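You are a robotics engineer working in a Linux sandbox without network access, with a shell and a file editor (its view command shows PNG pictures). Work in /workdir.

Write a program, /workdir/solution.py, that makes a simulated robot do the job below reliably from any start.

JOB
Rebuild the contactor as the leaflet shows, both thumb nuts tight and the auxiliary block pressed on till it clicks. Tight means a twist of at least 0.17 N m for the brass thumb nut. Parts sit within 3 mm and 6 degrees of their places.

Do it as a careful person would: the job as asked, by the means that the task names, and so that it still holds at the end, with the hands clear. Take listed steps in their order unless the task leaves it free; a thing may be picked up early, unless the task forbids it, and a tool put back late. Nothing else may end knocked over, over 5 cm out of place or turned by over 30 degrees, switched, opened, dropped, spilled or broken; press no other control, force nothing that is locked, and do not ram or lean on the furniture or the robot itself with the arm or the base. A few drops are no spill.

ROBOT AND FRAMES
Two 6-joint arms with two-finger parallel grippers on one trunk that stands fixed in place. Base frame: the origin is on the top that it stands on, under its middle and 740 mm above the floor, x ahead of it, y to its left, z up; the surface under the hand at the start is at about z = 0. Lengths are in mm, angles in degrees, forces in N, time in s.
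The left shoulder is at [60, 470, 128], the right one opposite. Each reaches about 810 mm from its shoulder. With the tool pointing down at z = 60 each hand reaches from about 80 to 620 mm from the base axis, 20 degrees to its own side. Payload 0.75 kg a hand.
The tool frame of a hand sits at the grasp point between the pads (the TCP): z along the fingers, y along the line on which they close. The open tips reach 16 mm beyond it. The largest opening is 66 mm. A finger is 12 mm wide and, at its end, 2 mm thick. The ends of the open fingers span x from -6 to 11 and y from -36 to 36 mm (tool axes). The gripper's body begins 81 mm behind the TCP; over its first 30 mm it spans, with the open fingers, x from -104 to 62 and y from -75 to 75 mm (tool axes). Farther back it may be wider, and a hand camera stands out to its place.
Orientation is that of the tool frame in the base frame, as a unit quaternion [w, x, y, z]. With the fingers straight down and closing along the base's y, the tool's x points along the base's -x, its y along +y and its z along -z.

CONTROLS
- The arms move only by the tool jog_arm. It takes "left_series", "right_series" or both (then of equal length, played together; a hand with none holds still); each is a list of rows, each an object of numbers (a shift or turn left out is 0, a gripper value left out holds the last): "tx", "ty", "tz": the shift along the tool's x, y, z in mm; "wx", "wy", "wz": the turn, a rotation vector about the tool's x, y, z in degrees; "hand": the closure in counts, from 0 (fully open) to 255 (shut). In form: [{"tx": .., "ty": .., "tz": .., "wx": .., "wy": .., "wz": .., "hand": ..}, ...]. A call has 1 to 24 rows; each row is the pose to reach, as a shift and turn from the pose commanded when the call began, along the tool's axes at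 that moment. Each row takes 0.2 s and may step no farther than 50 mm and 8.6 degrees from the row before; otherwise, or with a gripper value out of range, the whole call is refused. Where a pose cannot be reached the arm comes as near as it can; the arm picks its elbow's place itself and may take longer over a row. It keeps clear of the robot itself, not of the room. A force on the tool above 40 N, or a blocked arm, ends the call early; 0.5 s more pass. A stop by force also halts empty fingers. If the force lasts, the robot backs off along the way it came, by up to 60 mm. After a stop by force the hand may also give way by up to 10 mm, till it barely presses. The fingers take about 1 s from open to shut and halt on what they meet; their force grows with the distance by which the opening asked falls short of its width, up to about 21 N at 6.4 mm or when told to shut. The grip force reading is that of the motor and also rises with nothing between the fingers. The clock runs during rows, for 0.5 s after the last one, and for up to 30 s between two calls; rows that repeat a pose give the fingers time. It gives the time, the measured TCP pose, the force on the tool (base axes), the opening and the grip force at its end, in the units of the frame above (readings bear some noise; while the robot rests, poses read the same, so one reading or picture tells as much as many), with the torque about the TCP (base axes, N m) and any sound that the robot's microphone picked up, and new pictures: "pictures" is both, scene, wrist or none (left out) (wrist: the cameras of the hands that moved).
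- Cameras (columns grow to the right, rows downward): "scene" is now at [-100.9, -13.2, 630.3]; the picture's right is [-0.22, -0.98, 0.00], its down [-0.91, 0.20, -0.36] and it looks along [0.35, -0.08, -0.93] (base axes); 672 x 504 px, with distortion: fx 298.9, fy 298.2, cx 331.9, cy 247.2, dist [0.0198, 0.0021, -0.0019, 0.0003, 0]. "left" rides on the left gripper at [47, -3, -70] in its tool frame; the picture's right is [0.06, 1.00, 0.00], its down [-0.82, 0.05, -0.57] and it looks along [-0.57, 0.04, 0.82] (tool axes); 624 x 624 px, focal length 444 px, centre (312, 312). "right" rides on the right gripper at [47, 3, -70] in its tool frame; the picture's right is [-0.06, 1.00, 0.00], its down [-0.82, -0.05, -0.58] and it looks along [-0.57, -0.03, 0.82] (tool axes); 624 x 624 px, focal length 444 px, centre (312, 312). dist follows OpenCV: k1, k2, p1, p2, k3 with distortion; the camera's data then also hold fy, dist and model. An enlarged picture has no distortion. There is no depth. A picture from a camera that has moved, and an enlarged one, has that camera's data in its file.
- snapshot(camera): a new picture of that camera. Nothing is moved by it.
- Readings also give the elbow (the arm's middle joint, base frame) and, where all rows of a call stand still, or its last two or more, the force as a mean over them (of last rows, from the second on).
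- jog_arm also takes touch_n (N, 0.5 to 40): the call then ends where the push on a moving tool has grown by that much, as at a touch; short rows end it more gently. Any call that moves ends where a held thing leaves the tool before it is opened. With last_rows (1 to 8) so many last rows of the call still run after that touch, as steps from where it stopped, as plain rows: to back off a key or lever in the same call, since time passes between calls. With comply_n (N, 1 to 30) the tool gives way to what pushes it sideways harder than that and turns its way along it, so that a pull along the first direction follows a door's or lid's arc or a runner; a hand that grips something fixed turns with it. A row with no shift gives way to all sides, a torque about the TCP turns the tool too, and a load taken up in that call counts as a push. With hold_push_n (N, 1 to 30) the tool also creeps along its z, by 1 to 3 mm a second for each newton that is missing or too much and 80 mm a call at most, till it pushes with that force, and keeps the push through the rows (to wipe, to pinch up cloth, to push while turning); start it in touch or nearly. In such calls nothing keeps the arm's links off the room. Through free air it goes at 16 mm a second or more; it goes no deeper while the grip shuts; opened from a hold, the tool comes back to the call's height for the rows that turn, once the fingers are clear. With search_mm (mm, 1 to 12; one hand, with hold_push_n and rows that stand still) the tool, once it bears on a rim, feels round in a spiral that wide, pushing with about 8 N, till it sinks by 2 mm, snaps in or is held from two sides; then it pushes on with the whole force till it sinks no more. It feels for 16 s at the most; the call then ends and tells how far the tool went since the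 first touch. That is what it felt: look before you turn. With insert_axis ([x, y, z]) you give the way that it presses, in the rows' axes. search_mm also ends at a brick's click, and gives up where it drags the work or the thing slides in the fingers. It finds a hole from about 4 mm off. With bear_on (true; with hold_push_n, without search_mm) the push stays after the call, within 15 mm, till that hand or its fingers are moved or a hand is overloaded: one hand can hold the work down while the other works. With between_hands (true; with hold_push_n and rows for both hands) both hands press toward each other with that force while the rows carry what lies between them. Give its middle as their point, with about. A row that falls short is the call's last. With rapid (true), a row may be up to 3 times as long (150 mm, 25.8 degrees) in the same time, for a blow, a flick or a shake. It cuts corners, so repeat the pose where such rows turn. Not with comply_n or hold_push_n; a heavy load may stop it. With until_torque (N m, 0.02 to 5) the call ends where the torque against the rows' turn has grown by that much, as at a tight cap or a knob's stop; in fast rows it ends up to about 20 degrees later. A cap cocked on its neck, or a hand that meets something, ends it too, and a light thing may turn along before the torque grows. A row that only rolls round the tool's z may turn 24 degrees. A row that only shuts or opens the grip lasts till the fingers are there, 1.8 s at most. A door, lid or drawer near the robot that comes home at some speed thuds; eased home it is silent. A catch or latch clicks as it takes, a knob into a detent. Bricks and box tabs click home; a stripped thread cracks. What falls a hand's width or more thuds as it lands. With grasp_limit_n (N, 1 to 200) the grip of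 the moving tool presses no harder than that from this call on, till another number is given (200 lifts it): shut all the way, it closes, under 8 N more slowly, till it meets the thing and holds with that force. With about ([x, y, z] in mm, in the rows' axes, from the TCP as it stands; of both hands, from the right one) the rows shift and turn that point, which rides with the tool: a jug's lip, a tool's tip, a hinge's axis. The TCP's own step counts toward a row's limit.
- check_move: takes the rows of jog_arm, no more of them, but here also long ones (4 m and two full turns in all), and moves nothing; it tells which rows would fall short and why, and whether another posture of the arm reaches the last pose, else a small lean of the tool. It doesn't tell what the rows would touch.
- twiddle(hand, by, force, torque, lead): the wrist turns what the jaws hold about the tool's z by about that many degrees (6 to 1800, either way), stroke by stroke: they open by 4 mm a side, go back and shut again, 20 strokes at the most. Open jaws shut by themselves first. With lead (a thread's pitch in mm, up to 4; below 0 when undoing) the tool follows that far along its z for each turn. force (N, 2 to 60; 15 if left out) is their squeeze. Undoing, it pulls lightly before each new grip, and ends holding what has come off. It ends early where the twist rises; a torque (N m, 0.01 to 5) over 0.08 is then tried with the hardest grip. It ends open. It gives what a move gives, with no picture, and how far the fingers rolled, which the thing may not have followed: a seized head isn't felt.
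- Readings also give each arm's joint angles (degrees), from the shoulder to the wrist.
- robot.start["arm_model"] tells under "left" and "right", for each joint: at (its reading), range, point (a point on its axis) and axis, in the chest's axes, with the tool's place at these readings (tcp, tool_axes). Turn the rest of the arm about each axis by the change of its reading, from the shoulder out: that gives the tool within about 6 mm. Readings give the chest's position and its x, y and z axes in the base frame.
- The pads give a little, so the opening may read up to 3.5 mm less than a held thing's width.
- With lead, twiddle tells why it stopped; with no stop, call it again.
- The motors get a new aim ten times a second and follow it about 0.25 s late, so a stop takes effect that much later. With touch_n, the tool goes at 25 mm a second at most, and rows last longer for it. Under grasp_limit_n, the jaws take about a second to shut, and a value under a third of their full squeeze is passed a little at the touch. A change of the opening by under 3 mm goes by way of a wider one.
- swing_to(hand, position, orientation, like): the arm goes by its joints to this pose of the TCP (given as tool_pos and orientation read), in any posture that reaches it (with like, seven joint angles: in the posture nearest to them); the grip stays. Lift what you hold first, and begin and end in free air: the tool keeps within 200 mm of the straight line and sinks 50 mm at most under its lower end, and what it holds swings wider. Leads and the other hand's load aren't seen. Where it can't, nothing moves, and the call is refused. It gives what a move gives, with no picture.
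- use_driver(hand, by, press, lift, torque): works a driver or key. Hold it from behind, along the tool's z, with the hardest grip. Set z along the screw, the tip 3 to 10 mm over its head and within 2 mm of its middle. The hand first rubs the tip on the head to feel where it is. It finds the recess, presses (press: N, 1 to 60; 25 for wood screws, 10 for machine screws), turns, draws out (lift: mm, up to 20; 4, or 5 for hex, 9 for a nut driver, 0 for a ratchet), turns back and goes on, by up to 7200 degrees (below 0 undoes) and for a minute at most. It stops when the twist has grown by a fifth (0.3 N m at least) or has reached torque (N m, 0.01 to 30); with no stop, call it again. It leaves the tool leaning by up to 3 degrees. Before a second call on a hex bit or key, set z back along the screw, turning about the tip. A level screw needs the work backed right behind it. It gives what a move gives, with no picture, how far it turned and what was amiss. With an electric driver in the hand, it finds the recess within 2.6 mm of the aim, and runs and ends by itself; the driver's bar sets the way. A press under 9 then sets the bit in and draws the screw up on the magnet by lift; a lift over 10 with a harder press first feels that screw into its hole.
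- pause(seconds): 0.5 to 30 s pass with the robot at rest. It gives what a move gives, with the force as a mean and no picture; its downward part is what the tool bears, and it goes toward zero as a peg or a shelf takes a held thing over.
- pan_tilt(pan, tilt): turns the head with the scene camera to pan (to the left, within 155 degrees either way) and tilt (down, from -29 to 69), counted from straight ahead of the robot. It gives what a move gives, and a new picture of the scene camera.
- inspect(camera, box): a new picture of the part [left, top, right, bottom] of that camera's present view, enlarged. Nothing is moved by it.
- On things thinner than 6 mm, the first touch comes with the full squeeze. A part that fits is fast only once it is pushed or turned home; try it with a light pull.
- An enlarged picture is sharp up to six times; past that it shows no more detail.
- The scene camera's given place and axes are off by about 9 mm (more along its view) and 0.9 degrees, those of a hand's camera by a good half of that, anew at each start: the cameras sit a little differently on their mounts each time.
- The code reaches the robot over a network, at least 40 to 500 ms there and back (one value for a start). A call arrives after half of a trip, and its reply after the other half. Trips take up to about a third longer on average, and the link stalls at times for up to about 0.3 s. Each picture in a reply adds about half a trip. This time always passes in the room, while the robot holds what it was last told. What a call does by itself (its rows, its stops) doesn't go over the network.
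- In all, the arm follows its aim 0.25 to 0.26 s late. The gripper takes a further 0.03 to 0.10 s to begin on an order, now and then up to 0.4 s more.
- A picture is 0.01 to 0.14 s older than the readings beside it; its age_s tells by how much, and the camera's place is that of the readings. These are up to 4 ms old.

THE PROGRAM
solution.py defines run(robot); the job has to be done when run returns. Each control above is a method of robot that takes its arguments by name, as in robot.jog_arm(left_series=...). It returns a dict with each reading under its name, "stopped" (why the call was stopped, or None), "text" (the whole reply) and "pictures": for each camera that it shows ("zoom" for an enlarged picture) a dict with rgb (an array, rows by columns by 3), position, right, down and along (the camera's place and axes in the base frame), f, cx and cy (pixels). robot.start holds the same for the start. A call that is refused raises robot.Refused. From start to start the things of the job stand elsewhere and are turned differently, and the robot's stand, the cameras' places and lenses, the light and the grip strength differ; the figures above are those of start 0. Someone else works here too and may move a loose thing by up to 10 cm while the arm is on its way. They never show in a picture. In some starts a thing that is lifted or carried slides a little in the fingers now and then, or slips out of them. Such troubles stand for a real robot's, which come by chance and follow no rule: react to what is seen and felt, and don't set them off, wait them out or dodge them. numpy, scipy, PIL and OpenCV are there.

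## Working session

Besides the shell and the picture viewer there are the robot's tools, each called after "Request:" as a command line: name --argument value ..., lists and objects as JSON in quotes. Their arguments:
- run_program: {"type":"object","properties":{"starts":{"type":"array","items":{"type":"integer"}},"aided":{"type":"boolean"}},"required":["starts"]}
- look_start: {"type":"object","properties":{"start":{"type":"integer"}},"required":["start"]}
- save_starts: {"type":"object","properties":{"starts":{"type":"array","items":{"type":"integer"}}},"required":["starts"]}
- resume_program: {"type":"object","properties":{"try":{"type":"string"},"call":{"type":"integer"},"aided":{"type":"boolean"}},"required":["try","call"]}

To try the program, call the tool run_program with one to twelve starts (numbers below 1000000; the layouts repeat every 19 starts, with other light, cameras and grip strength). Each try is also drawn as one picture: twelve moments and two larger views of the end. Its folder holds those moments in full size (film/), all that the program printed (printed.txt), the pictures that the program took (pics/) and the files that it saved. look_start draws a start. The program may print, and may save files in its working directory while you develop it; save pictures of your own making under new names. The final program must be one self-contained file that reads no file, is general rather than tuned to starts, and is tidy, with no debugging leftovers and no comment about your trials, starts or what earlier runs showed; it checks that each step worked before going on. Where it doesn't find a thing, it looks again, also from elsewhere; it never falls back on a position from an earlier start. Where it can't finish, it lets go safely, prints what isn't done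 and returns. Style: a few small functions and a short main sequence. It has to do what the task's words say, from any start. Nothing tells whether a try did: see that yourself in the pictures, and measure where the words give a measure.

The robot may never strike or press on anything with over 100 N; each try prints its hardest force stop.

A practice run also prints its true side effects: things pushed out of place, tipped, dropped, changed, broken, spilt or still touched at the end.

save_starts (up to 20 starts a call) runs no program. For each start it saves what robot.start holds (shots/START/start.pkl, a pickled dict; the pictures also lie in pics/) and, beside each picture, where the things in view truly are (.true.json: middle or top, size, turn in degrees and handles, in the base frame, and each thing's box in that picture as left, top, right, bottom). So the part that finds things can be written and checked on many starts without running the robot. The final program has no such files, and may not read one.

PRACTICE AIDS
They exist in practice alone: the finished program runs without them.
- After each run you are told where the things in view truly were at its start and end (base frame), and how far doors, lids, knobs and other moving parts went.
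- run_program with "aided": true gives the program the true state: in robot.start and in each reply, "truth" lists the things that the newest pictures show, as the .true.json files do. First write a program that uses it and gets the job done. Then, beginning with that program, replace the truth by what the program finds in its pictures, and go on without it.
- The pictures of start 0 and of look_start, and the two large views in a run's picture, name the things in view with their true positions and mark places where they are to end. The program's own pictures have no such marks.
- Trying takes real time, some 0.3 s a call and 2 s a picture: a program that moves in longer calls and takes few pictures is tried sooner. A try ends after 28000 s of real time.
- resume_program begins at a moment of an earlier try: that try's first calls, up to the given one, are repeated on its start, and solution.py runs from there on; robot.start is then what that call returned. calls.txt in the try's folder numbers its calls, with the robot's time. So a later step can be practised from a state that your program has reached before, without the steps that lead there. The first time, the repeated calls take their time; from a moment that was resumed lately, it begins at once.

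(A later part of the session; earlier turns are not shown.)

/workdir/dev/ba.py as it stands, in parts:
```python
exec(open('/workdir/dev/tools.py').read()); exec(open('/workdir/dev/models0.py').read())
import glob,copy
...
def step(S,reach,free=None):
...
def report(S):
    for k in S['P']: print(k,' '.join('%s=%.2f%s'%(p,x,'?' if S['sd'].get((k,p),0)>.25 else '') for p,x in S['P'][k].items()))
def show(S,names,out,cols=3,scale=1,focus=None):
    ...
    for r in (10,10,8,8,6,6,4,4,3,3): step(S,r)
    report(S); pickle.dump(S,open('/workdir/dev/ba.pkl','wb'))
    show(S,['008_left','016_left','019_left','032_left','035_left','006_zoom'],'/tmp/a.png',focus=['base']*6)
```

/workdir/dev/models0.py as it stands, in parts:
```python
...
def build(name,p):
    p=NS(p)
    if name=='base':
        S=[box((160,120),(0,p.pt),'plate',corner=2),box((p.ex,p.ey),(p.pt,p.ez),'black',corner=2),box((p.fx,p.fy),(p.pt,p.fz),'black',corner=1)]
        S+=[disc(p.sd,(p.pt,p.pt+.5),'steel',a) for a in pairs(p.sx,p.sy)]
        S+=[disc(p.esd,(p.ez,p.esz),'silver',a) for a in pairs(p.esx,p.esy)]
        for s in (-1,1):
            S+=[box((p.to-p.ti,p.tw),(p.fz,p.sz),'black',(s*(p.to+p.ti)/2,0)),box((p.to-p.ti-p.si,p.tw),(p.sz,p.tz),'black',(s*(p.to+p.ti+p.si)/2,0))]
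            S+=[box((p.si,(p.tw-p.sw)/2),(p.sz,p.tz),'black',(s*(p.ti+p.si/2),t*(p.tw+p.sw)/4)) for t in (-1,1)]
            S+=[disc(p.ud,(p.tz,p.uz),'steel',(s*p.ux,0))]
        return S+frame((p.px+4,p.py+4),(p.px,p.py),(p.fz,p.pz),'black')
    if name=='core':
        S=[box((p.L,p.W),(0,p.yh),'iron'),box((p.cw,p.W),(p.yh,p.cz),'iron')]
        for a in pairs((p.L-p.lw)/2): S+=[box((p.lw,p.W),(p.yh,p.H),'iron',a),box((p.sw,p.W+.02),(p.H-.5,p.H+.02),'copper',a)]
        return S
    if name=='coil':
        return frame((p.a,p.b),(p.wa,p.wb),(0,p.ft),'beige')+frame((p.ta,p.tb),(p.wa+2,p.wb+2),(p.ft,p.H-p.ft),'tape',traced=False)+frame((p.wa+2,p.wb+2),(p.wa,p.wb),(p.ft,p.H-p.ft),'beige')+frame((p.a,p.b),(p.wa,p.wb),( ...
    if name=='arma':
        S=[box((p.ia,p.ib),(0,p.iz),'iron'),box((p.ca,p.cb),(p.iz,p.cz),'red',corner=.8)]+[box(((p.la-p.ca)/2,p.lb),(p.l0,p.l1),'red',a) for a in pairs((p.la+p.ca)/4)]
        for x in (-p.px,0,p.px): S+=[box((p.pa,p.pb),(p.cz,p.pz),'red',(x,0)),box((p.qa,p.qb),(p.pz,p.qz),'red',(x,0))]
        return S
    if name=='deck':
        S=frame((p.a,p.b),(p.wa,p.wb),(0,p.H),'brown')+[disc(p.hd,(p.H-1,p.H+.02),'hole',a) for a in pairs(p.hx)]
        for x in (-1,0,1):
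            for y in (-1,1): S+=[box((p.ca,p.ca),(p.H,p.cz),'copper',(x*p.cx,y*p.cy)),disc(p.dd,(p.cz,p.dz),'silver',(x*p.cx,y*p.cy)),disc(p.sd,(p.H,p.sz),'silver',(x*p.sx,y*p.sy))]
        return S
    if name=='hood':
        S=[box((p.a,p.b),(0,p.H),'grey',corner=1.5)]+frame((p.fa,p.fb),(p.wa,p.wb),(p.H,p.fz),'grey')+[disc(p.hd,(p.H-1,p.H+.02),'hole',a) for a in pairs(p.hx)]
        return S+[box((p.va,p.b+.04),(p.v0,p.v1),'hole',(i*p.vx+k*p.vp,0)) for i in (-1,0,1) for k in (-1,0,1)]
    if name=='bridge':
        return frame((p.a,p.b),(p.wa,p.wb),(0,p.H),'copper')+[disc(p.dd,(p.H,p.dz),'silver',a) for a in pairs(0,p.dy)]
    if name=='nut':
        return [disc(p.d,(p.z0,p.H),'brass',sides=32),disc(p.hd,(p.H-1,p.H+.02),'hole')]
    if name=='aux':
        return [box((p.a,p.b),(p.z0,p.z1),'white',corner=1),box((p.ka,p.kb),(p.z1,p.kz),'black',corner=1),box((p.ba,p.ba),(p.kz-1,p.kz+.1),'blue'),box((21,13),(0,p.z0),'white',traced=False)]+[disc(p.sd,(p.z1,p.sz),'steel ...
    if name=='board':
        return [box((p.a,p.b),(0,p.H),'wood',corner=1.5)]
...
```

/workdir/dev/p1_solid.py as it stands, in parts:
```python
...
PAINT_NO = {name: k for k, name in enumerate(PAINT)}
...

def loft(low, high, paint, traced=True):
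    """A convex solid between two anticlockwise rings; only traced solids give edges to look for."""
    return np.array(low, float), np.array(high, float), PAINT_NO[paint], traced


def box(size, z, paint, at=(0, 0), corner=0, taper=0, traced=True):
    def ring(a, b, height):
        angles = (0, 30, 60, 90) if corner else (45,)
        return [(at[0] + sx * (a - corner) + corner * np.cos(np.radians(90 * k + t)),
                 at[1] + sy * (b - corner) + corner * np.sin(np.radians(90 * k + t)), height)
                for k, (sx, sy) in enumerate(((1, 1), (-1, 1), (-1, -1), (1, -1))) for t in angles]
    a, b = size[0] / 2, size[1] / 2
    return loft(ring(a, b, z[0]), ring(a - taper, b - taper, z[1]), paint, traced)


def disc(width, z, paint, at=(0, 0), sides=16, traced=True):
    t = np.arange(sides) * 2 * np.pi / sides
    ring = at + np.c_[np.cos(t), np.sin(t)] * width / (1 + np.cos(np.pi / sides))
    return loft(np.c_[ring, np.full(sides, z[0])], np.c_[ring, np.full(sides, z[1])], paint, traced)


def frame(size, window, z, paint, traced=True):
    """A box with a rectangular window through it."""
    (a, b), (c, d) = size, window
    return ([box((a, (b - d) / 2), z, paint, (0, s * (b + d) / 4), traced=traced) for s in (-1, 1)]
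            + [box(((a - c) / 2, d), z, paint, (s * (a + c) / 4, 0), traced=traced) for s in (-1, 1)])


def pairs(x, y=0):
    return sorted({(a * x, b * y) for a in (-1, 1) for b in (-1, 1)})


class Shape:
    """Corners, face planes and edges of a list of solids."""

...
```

View /tmp/a.png

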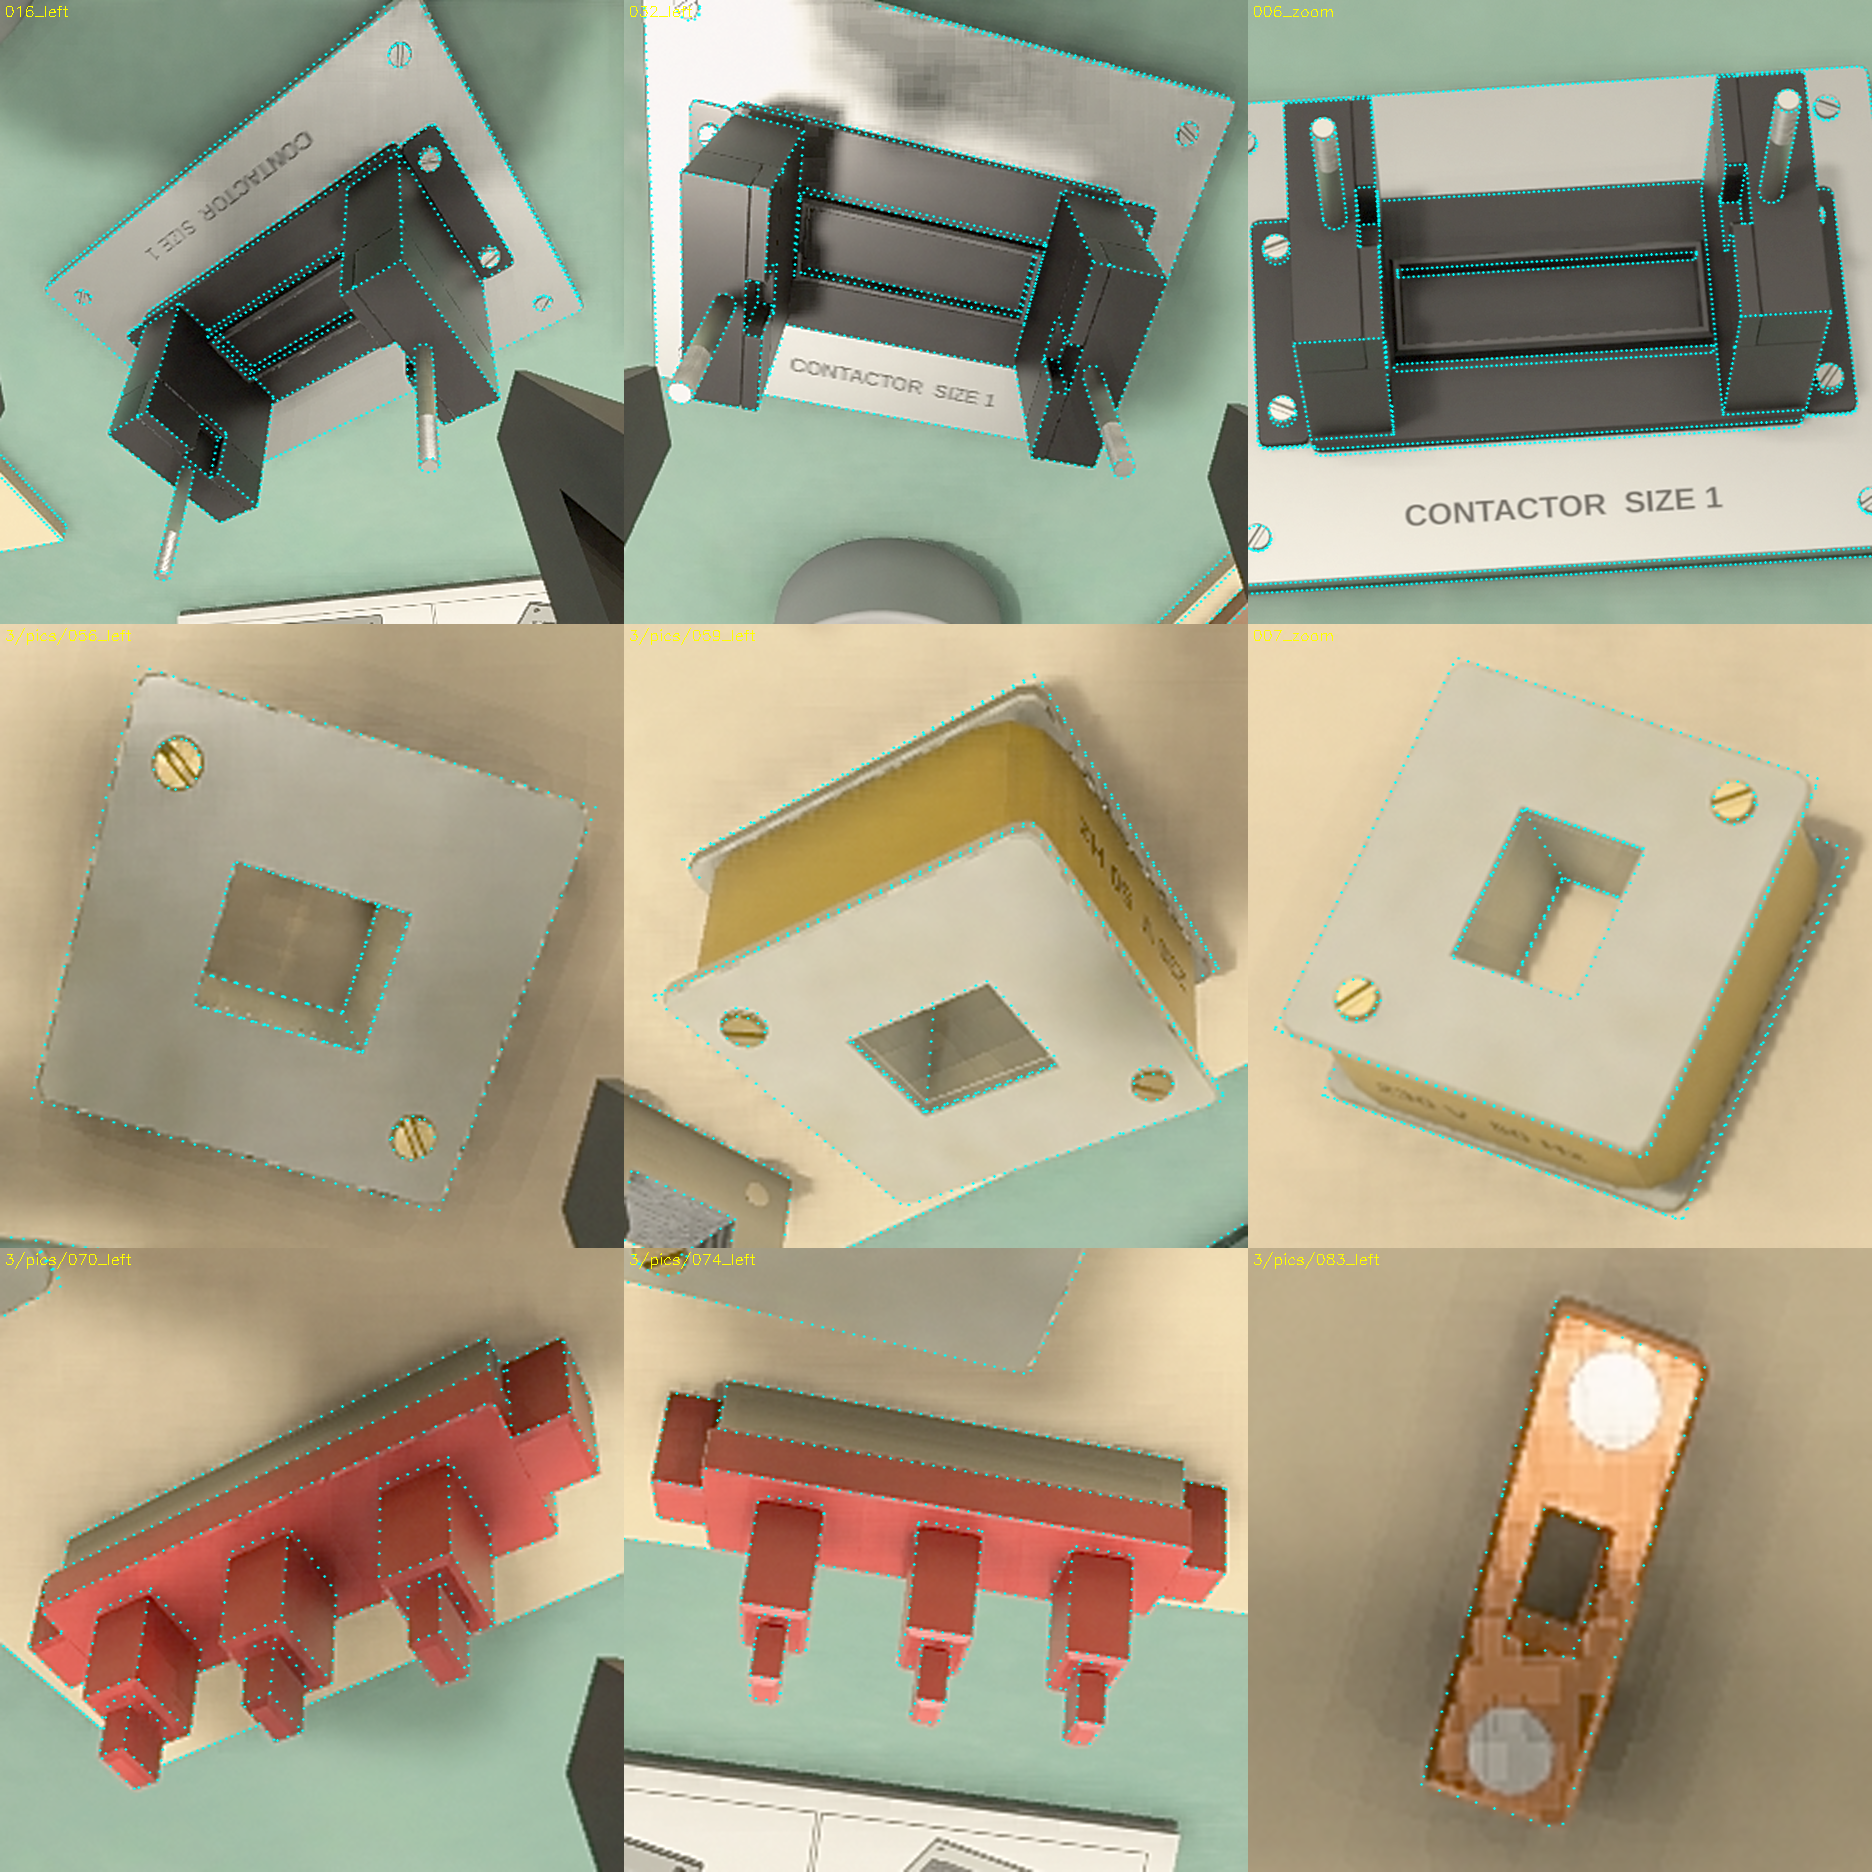

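```bash
cd /workdir; python3 - <<'EOF'
s=open('dev/p1_solid.py').read()
a=s.index('def loft'); b=s.index('def pairs')
s=s[:a]+'''def loft(low, high, paint, traced=True):
    """A convex solid between two anticlockwise rings; only traced solids give edges to look for."""
    return np.array(low, float), np.array(high, float), PAINT_NO[paint], traced


def prism(ring, z, paint, traced=True):
    return loft(*[np.c_[ring, np.full(len(ring), height)] for height in z], paint, traced)


def rounded(size, corner):
    signs, angles = ((1, 1), (-1, 1), (-1, -1), (1, -1)), (0, 30, 60, 90) if corner else (0,)
    turns = [(sign, np.radians(90 * k + t)) for k, sign in enumerate(signs) for t in angles]
    return np.array([(np.array(size) / 2 - corner) * sign + corner * np.array([np.cos(t), np.sin(t)])
                     for sign, t in turns])


def box(size, z, paint, at=(0, 0), corner=0, traced=True):
    return prism(rounded(size, corner) + at, z, paint, traced)


def disc(width, z, paint, at=(0, 0), sides=16, traced=True):
    t = np.arange(sides) * 2 * np.pi / sides
    return prism(at + np.c_[np.cos(t), np.sin(t)] * width / (1 + np.cos(np.pi / sides)), z, paint, traced)


def frame(size, window, z, paint, corner=0, traced=True):
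    """A box with a rectangular window through it."""
    (a, _), (c, d), ring = size, window, rounded(size, corner)
    side = np.vstack([ring[:len(ring) // 2], [(-a / 2, d / 2), (a / 2, d / 2)]])
    return ([prism(s * side, z, paint, traced) for s in (-1, 1)]
            + [box(((a - c) / 2, d), z, paint, (s * (a + c) / 4, 0), traced=traced) for s in (-1, 1)])


'''+s[b:]
open('dev/p1_solid.py','w').write(s)
s=open('dev/models0.py').read()
s=s.replace("box((160,120),(0,p.pt),'plate',corner=2)","box((p.pa,p.pb),(p.p0,p.pt),'plate',corner=2)")
a=s.index("        return frame((p.a,p.b),(p.wa,p.wb),(0,p.ft)"); b=s.index("    if name=='arma'")
s=s[:a]+'''        return frame((p.a,p.b),(p.wa,p.wb),(0,1.2),'beige',2.5)+frame((p.ta,p.tb),(p.wa+2,p.wb+2),(1.2,p.H-1.2),'tape',5)+frame((p.wa+2,p.wb+2),(p.wa,p.wb),(1.2,p.H-1.2),'beige')+frame((p.a,p.b),(p.wa,p.wb),(p.H-1.2,p.H),'beige',2.5)+[disc(p.sd,(p.H,p.sz),'brass',(s*p.sx,s*p.sy)) for s in (-1,1)]
'''+s[b:]
s=s.replace("frame((p.a,p.b),(p.wa,p.wb),(0,p.H),'brown')","frame((p.a,p.b),(p.wa,p.wb),(0,p.H),'brown',2)")
s=s.replace("frame((p.a,p.b),(p.wa,p.wb),(0,p.H),'copper')+[disc(p.dd,(p.H,p.dz)","frame((p.a,p.b),(p.wa,p.wb),(0,p.H),'copper',1.2)+[disc(p.dd,(p.H,p.H+.1)")
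s=s.replace("return [disc(p.d,(p.z0,p.H),'brass',sides=32),","return [disc(p.d,(p.z0,p.H),'brass',sides=32),disc(p.cd,(0,p.z0),'steel',sides=24),")
open('dev/models0.py','w').write(s)
EOF
export OMP_NUM_THREADS=1 OPENBLAS_NUM_THREADS=1
cat > /tmp/t3.py <<'EOF'
__name__='x'; exec(open('/workdir/dev/ba.py').read())
S=pickle.load(open('/workdir/dev/ba.pkl','rb'))
S['P']['base'].update(pa=159.5,pb=119.5,p0=1,ux=46,px=67.5,py=19.5,pz=17,fz=12,sw=11.5,fy=60,fx=112); S['P']['bridge'].update(dy=12.5,dd=7); S['P']['nut'].update(cd=20,z0=2)
S['P']['arma']['px']=22;S['P']['deck'].update(hx=46,cx=22);S['P']['hood'].update(hx=46,vx=22)
FIX={'base':['ux'],'arma':['px'],'deck':['hx','cx'],'hood':['hx','vx'],'board':['H']}
DARK=[PAINT_NO['finger']]
for r in (5,5,4,4,3,3,2.5,2.5,2,2): step(S,r)
report(S); pickle.dump(S,open('/workdir/dev/ba2.pkl','wb'))
show(S,['3/pics/019_left','3/pics/098_right','3/pics/108_right','3/pics/105_right','3/pics/119_right','3/pics/131_right','3/pics/122_right','3/pics/088_right','3/pics/060_left'],'/tmp/a.png',focus=['base','deck','hood','hood','nut','nut','aux','aux','core'])
EOF
time python3 /tmp/t3.py
```

```text
5 quality 0.658 0.26
5 quality 0.687 0.26
4 quality 0.694 0.26
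4 quality 0.698 0.26
3 quality 0.702 0.26
3 quality 0.704 0.27
2.5 quality 0.705 0.27
2.5 quality 0.705 0.27
2 quality 0.704 0.27
2 quality 0.703 0.27
base pt=7.26 sx=68.96 sy=48.96 sd=6.59 ex=135.74 ey=55.57 ez=7.44 esx=62.01 esy=20.02 esd=5.85 esz=11.54 fx=110.23 fy=59.61 fz=13.13 ti=37.11 to=55.83 tw=55.38 tz=69.84 si=4.33 sw=11.42 sz=50.86 ux=46.00 ud=4.94 uz=113.02 px=67.58 py=20.14 pz=19.47 pa=158.65 pb=118.89 p0=-0.06
core L=65.82 W=17.89 H=36.01 yh=12.02 lw=8.89 cw=13.93 cz=36.01 sw=2.38
coil a=45.07 b=48.05 H=21.71 ft=0.41? wa=15.26 wb=19.21 ta=42.71 tb=46.00 sx=15.01 sy=18.00 sd=4.77 sz=22.88 cr=2.00?
arma ia=65.98 ib=17.74 iz=9.52 ca=67.87 cb=21.98 cz=15.75 la=81.88 lb=9.91 l0=0.94 l1=15.27 px=22.00 pa=8.93 pb=12.92 pz=32.25 qa=3.94 qb=7.92 qz=41.29
deck a=111.01 b=55.60 H=9.84 wa=55.19 wb=15.23 hx=46.00 hd=5.86 cx=22.00 cy=13.56 ca=7.85 cz=11.82 dd=5.62 dz=11.95 sx=22.02 sy=24.93 sd=4.68 sz=12.21
hood a=112.08 b=42.97 H=21.23 hx=46.00 hd=5.98 fa=28.61 fb=20.42 wa=24.51 wb=15.08 fz=27.66 vx=22.00 vp=4.00 va=1.52 v0=4.45 v1=21.17
bridge a=10.75 b=33.86 H=8.67 wa=5.07 wb=9.15 dy=12.54 dd=6.28 dz=8.87?
nut d=23.37 H=14.49 hd=5.41 z0=4.46 cd=22.36
aux a=31.54 b=41.36 z0=6.58 z1=24.75 ka=31.51 kb=15.75 kz=31.27 ba=6.95 sx=7.92 sy=14.38 sd=5.21 sz=26.35
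board a=198.66 b=228.87 H=10.00
real	0m46.045s
user	0m42.245s
sys	0m0.773s
```

View /tmp/a.png

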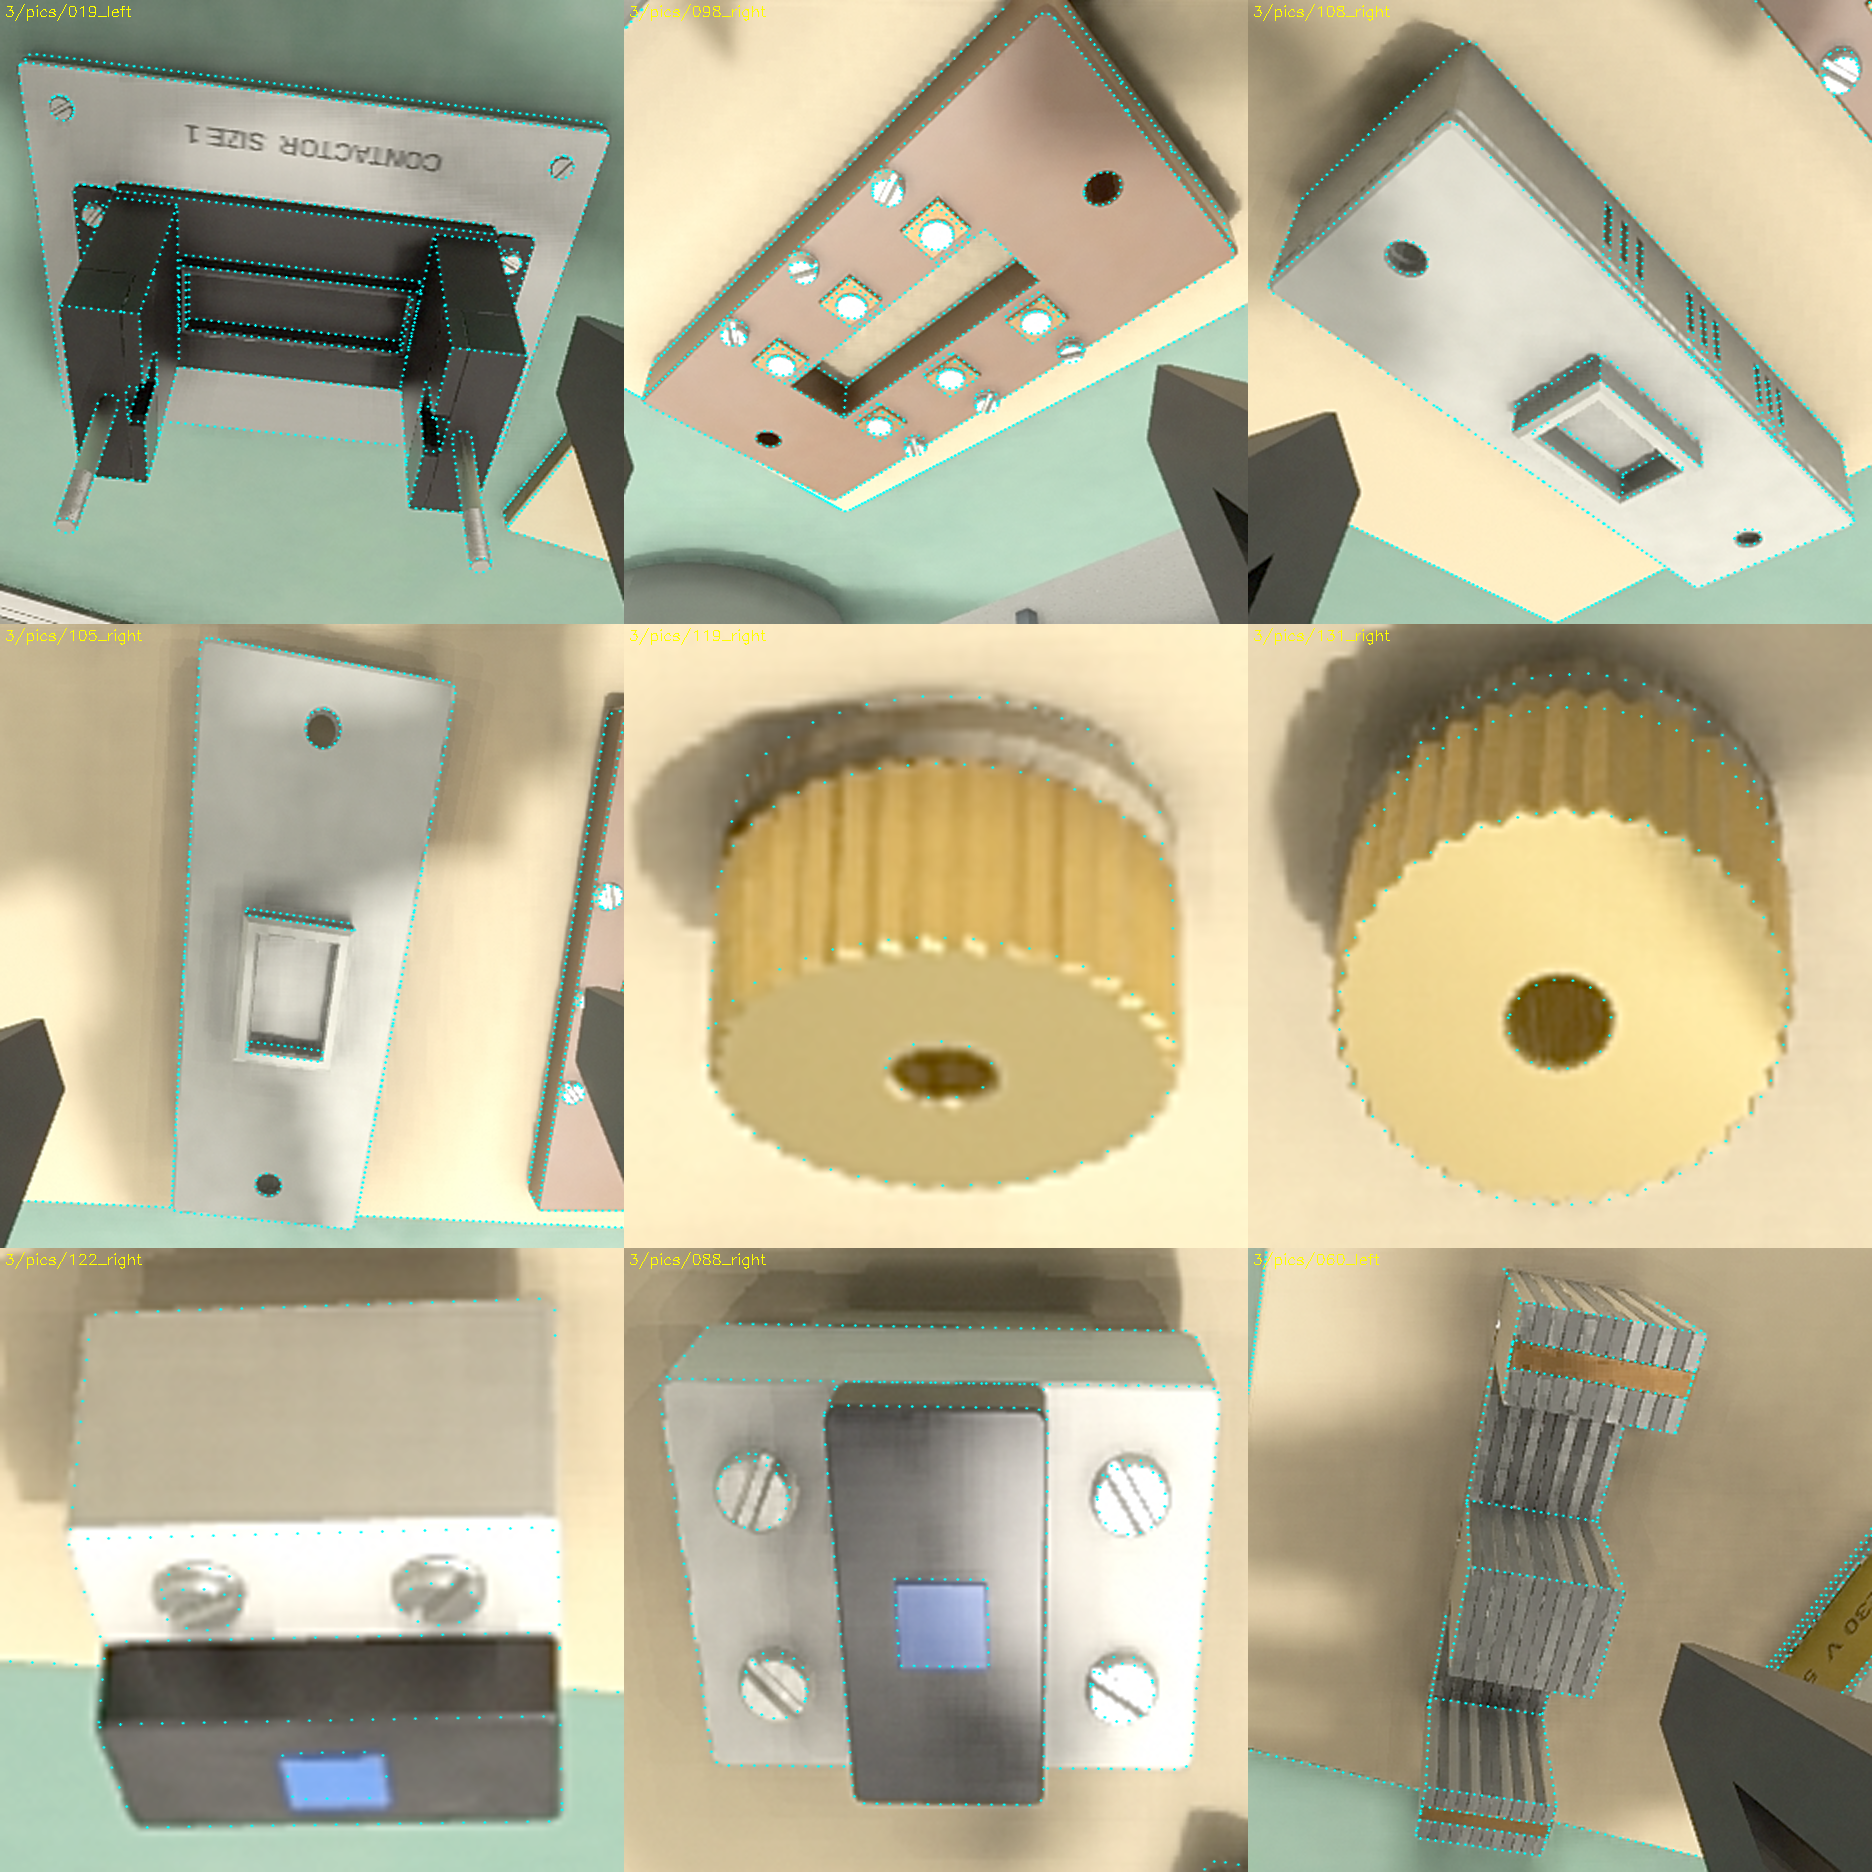

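```bash
cd /workdir; ls; ls dev runs; wc -l dev/*.py; cat dev/p0_head.py dev/p1_solid.py
```

```text
dev
mont.py
pics
runs
shots
solution.py
start0
dev:
__pycache__
ba.pkl
ba.py
ba2.pkl
ex.py
models0.py
p0_head.py
p1_solid.py
p3_vision.py
tools.py

runs:
002_start3
003_start3
004_start1
004_start3
004_start9
005_start3
   75 dev/ba.py
   84 dev/ex.py
   60 dev/models0.py
   53 dev/p0_head.py
   82 dev/p1_solid.py
  218 dev/p3_vision.py
   30 dev/tools.py
  602 total
import cv2
import numpy as np
from scipy.spatial.transform import Rotation

# ---------------------------------------------------------------- poses (4 x 4, mm and degrees)


def pose(shift=(0, 0, 0), turn=(0, 0, 0)):
    T = np.eye(4)
    T[:3, :3] = Rotation.from_rotvec(np.asarray(turn, float), degrees=True).as_matrix()
    T[:3, 3] = shift
    return T


def inv(T):
    out = np.eye(4)
    out[:3, :3] = T[:3, :3].T
    out[:3, 3] = -T[:3, :3].T @ T[:3, 3]
    return out


def six(T):
    """The shift and the rotation vector of a pose."""
    return np.r_[T[:3, 3], Rotation.from_matrix(T[:3, :3]).as_rotvec(degrees=True)]


def carry(T, points):
    return np.asarray(points, float) @ T[:3, :3].T + T[:3, 3]


def shifted(T, shift):
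    return pose(shift) @ T


def norm(v):
    return np.linalg.norm(v, axis=-1)


def unit(v):
    return v / (norm(v)[..., None] + 1e-9)


def yaw_of(T):
    return np.degrees(np.arctan2(T[1, 0], T[0, 0]))


def tilt_of(T):
    return np.degrees(np.arccos(np.clip(T[2, 2], -1, 1)))


def wrap(angle, period=360):
    return (angle + period / 2) % period - period / 2


# ---------------------------------------------------------------- shapes, made of convex solids

PAINT = dict(unknown=(128, 128, 128), mat=(105, 150, 115), wood=(215, 185, 130), black=(28, 27, 25),
             plate=(160, 158, 150), steel=(140, 138, 128), iron=(135, 135, 128), copper=(185, 100, 45),
             silver=(215, 212, 205), beige=(160, 155, 128), tape=(140, 105, 25), brass=(185, 140, 50),
             red=(170, 45, 40), brown=(135, 88, 68), grey=(175, 175, 165), white=(195, 190, 175),
             blue=(70, 100, 180), hole=(45, 38, 28), finger=(28, 28, 25))
PAINT_NO = {name: k for k, name in enumerate(PAINT)}
DARK = [PAINT_NO["black"], PAINT_NO["finger"]]
CHROMA = np.float32([1, 1.5, 1.5])


def lab(rgb):
    return cv2.cvtColor(np.asarray(rgb, np.float32) / 255, cv2.COLOR_RGB2Lab) * CHROMA


PAINT_LAB = lab([list(PAINT.values())])[0]


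def loft(low, high, paint, traced=True):
    """A convex solid between two anticlockwise rings; only traced solids give edges to look for."""
    return np.array(low, float), np.array(high, float), PAINT_NO[paint], traced


def prism(ring, z, paint, traced=True):
    return loft(*[np.c_[ring, np.full(len(ring), height)] for height in z], paint, traced)


def rounded(size, corner):
    signs, angles = ((1, 1), (-1, 1), (-1, -1), (1, -1)), (0, 30, 60, 90) if corner else (0,)
    turns = [(sign, np.radians(90 * k + t)) for k, sign in enumerate(signs) for t in angles]
    return np.array([(np.array(size) / 2 - corner) * sign + corner * np.array([np.cos(t), np.sin(t)])
                     for sign, t in turns])


def box(size, z, paint, at=(0, 0), corner=0, traced=True):
    return prism(rounded(size, corner) + at, z, paint, traced)


def disc(width, z, paint, at=(0, 0), sides=16, traced=True):
    t = np.arange(sides) * 2 * np.pi / sides
    return prism(at + np.c_[np.cos(t), np.sin(t)] * width / (1 + np.cos(np.pi / sides)), z, paint, traced)


def frame(size, window, z, paint, corner=0, traced=True):
    """A box with a rectangular window through it."""
    (a, _), (c, d), ring = size, window, rounded(size, corner)
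    side = np.vstack([ring[:len(ring) // 2], [(-a / 2, d / 2), (a / 2, d / 2)]])
    return ([prism(s * side, z, paint, traced) for s in (-1, 1)]
            + [box(((a - c) / 2, d), z, paint, (s * (a + c) / 4, 0), traced=traced) for s in (-1, 1)])


def pairs(x, y=0):
    return sorted({(a * x, b * y) for a in (-1, 1) for b in (-1, 1)})


class Shape:
    """Corners, face planes and edges of a list of solids."""

    def __init__(self, solids):
        corners, planes, edges, paints, self.spans = [], [], [], [], []
        v = f = 0
        for low, high, paint, traced in solids:
            n = len(low)
            i, j = np.arange(n), (np.arange(n) + 1) % n
            normals = np.vstack([unit(np.cross(low[j] - low, high - low)), [0, 0, -1], [0, 0, 1]])
            planes.append(np.c_[normals, (normals * np.vstack([low, low[:1], high[:1]])).sum(1)])
            corners.append(np.vstack([low, high]))
            paints += [paint] * (n + 2)
            if traced:
                edges += [np.c_[v + i, v + j, f + i, np.full(n, f + n)],
                          np.c_[v + n + i, v + n + j, f + i, np.full(n, f + n + 1)],
                          np.c_[v + j, v + n + j, f + i, f + j]]
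            self.spans.append((v, f, f + n + 2))
            v, f = v + 2 * n, f + n + 2
        self.corners, self.planes = np.vstack(corners), np.vstack(planes)
        self.edges, self.paints = np.vstack(edges), np.array(paints)
        self.sharp = (self.planes[self.edges[:, 2], :3] * self.planes[self.edges[:, 3], :3]).sum(1) < 0.7
        self.low, self.high = self.corners.min(0), self.corners.max(0)
        self.middle = (self.low + self.high) / 2
```

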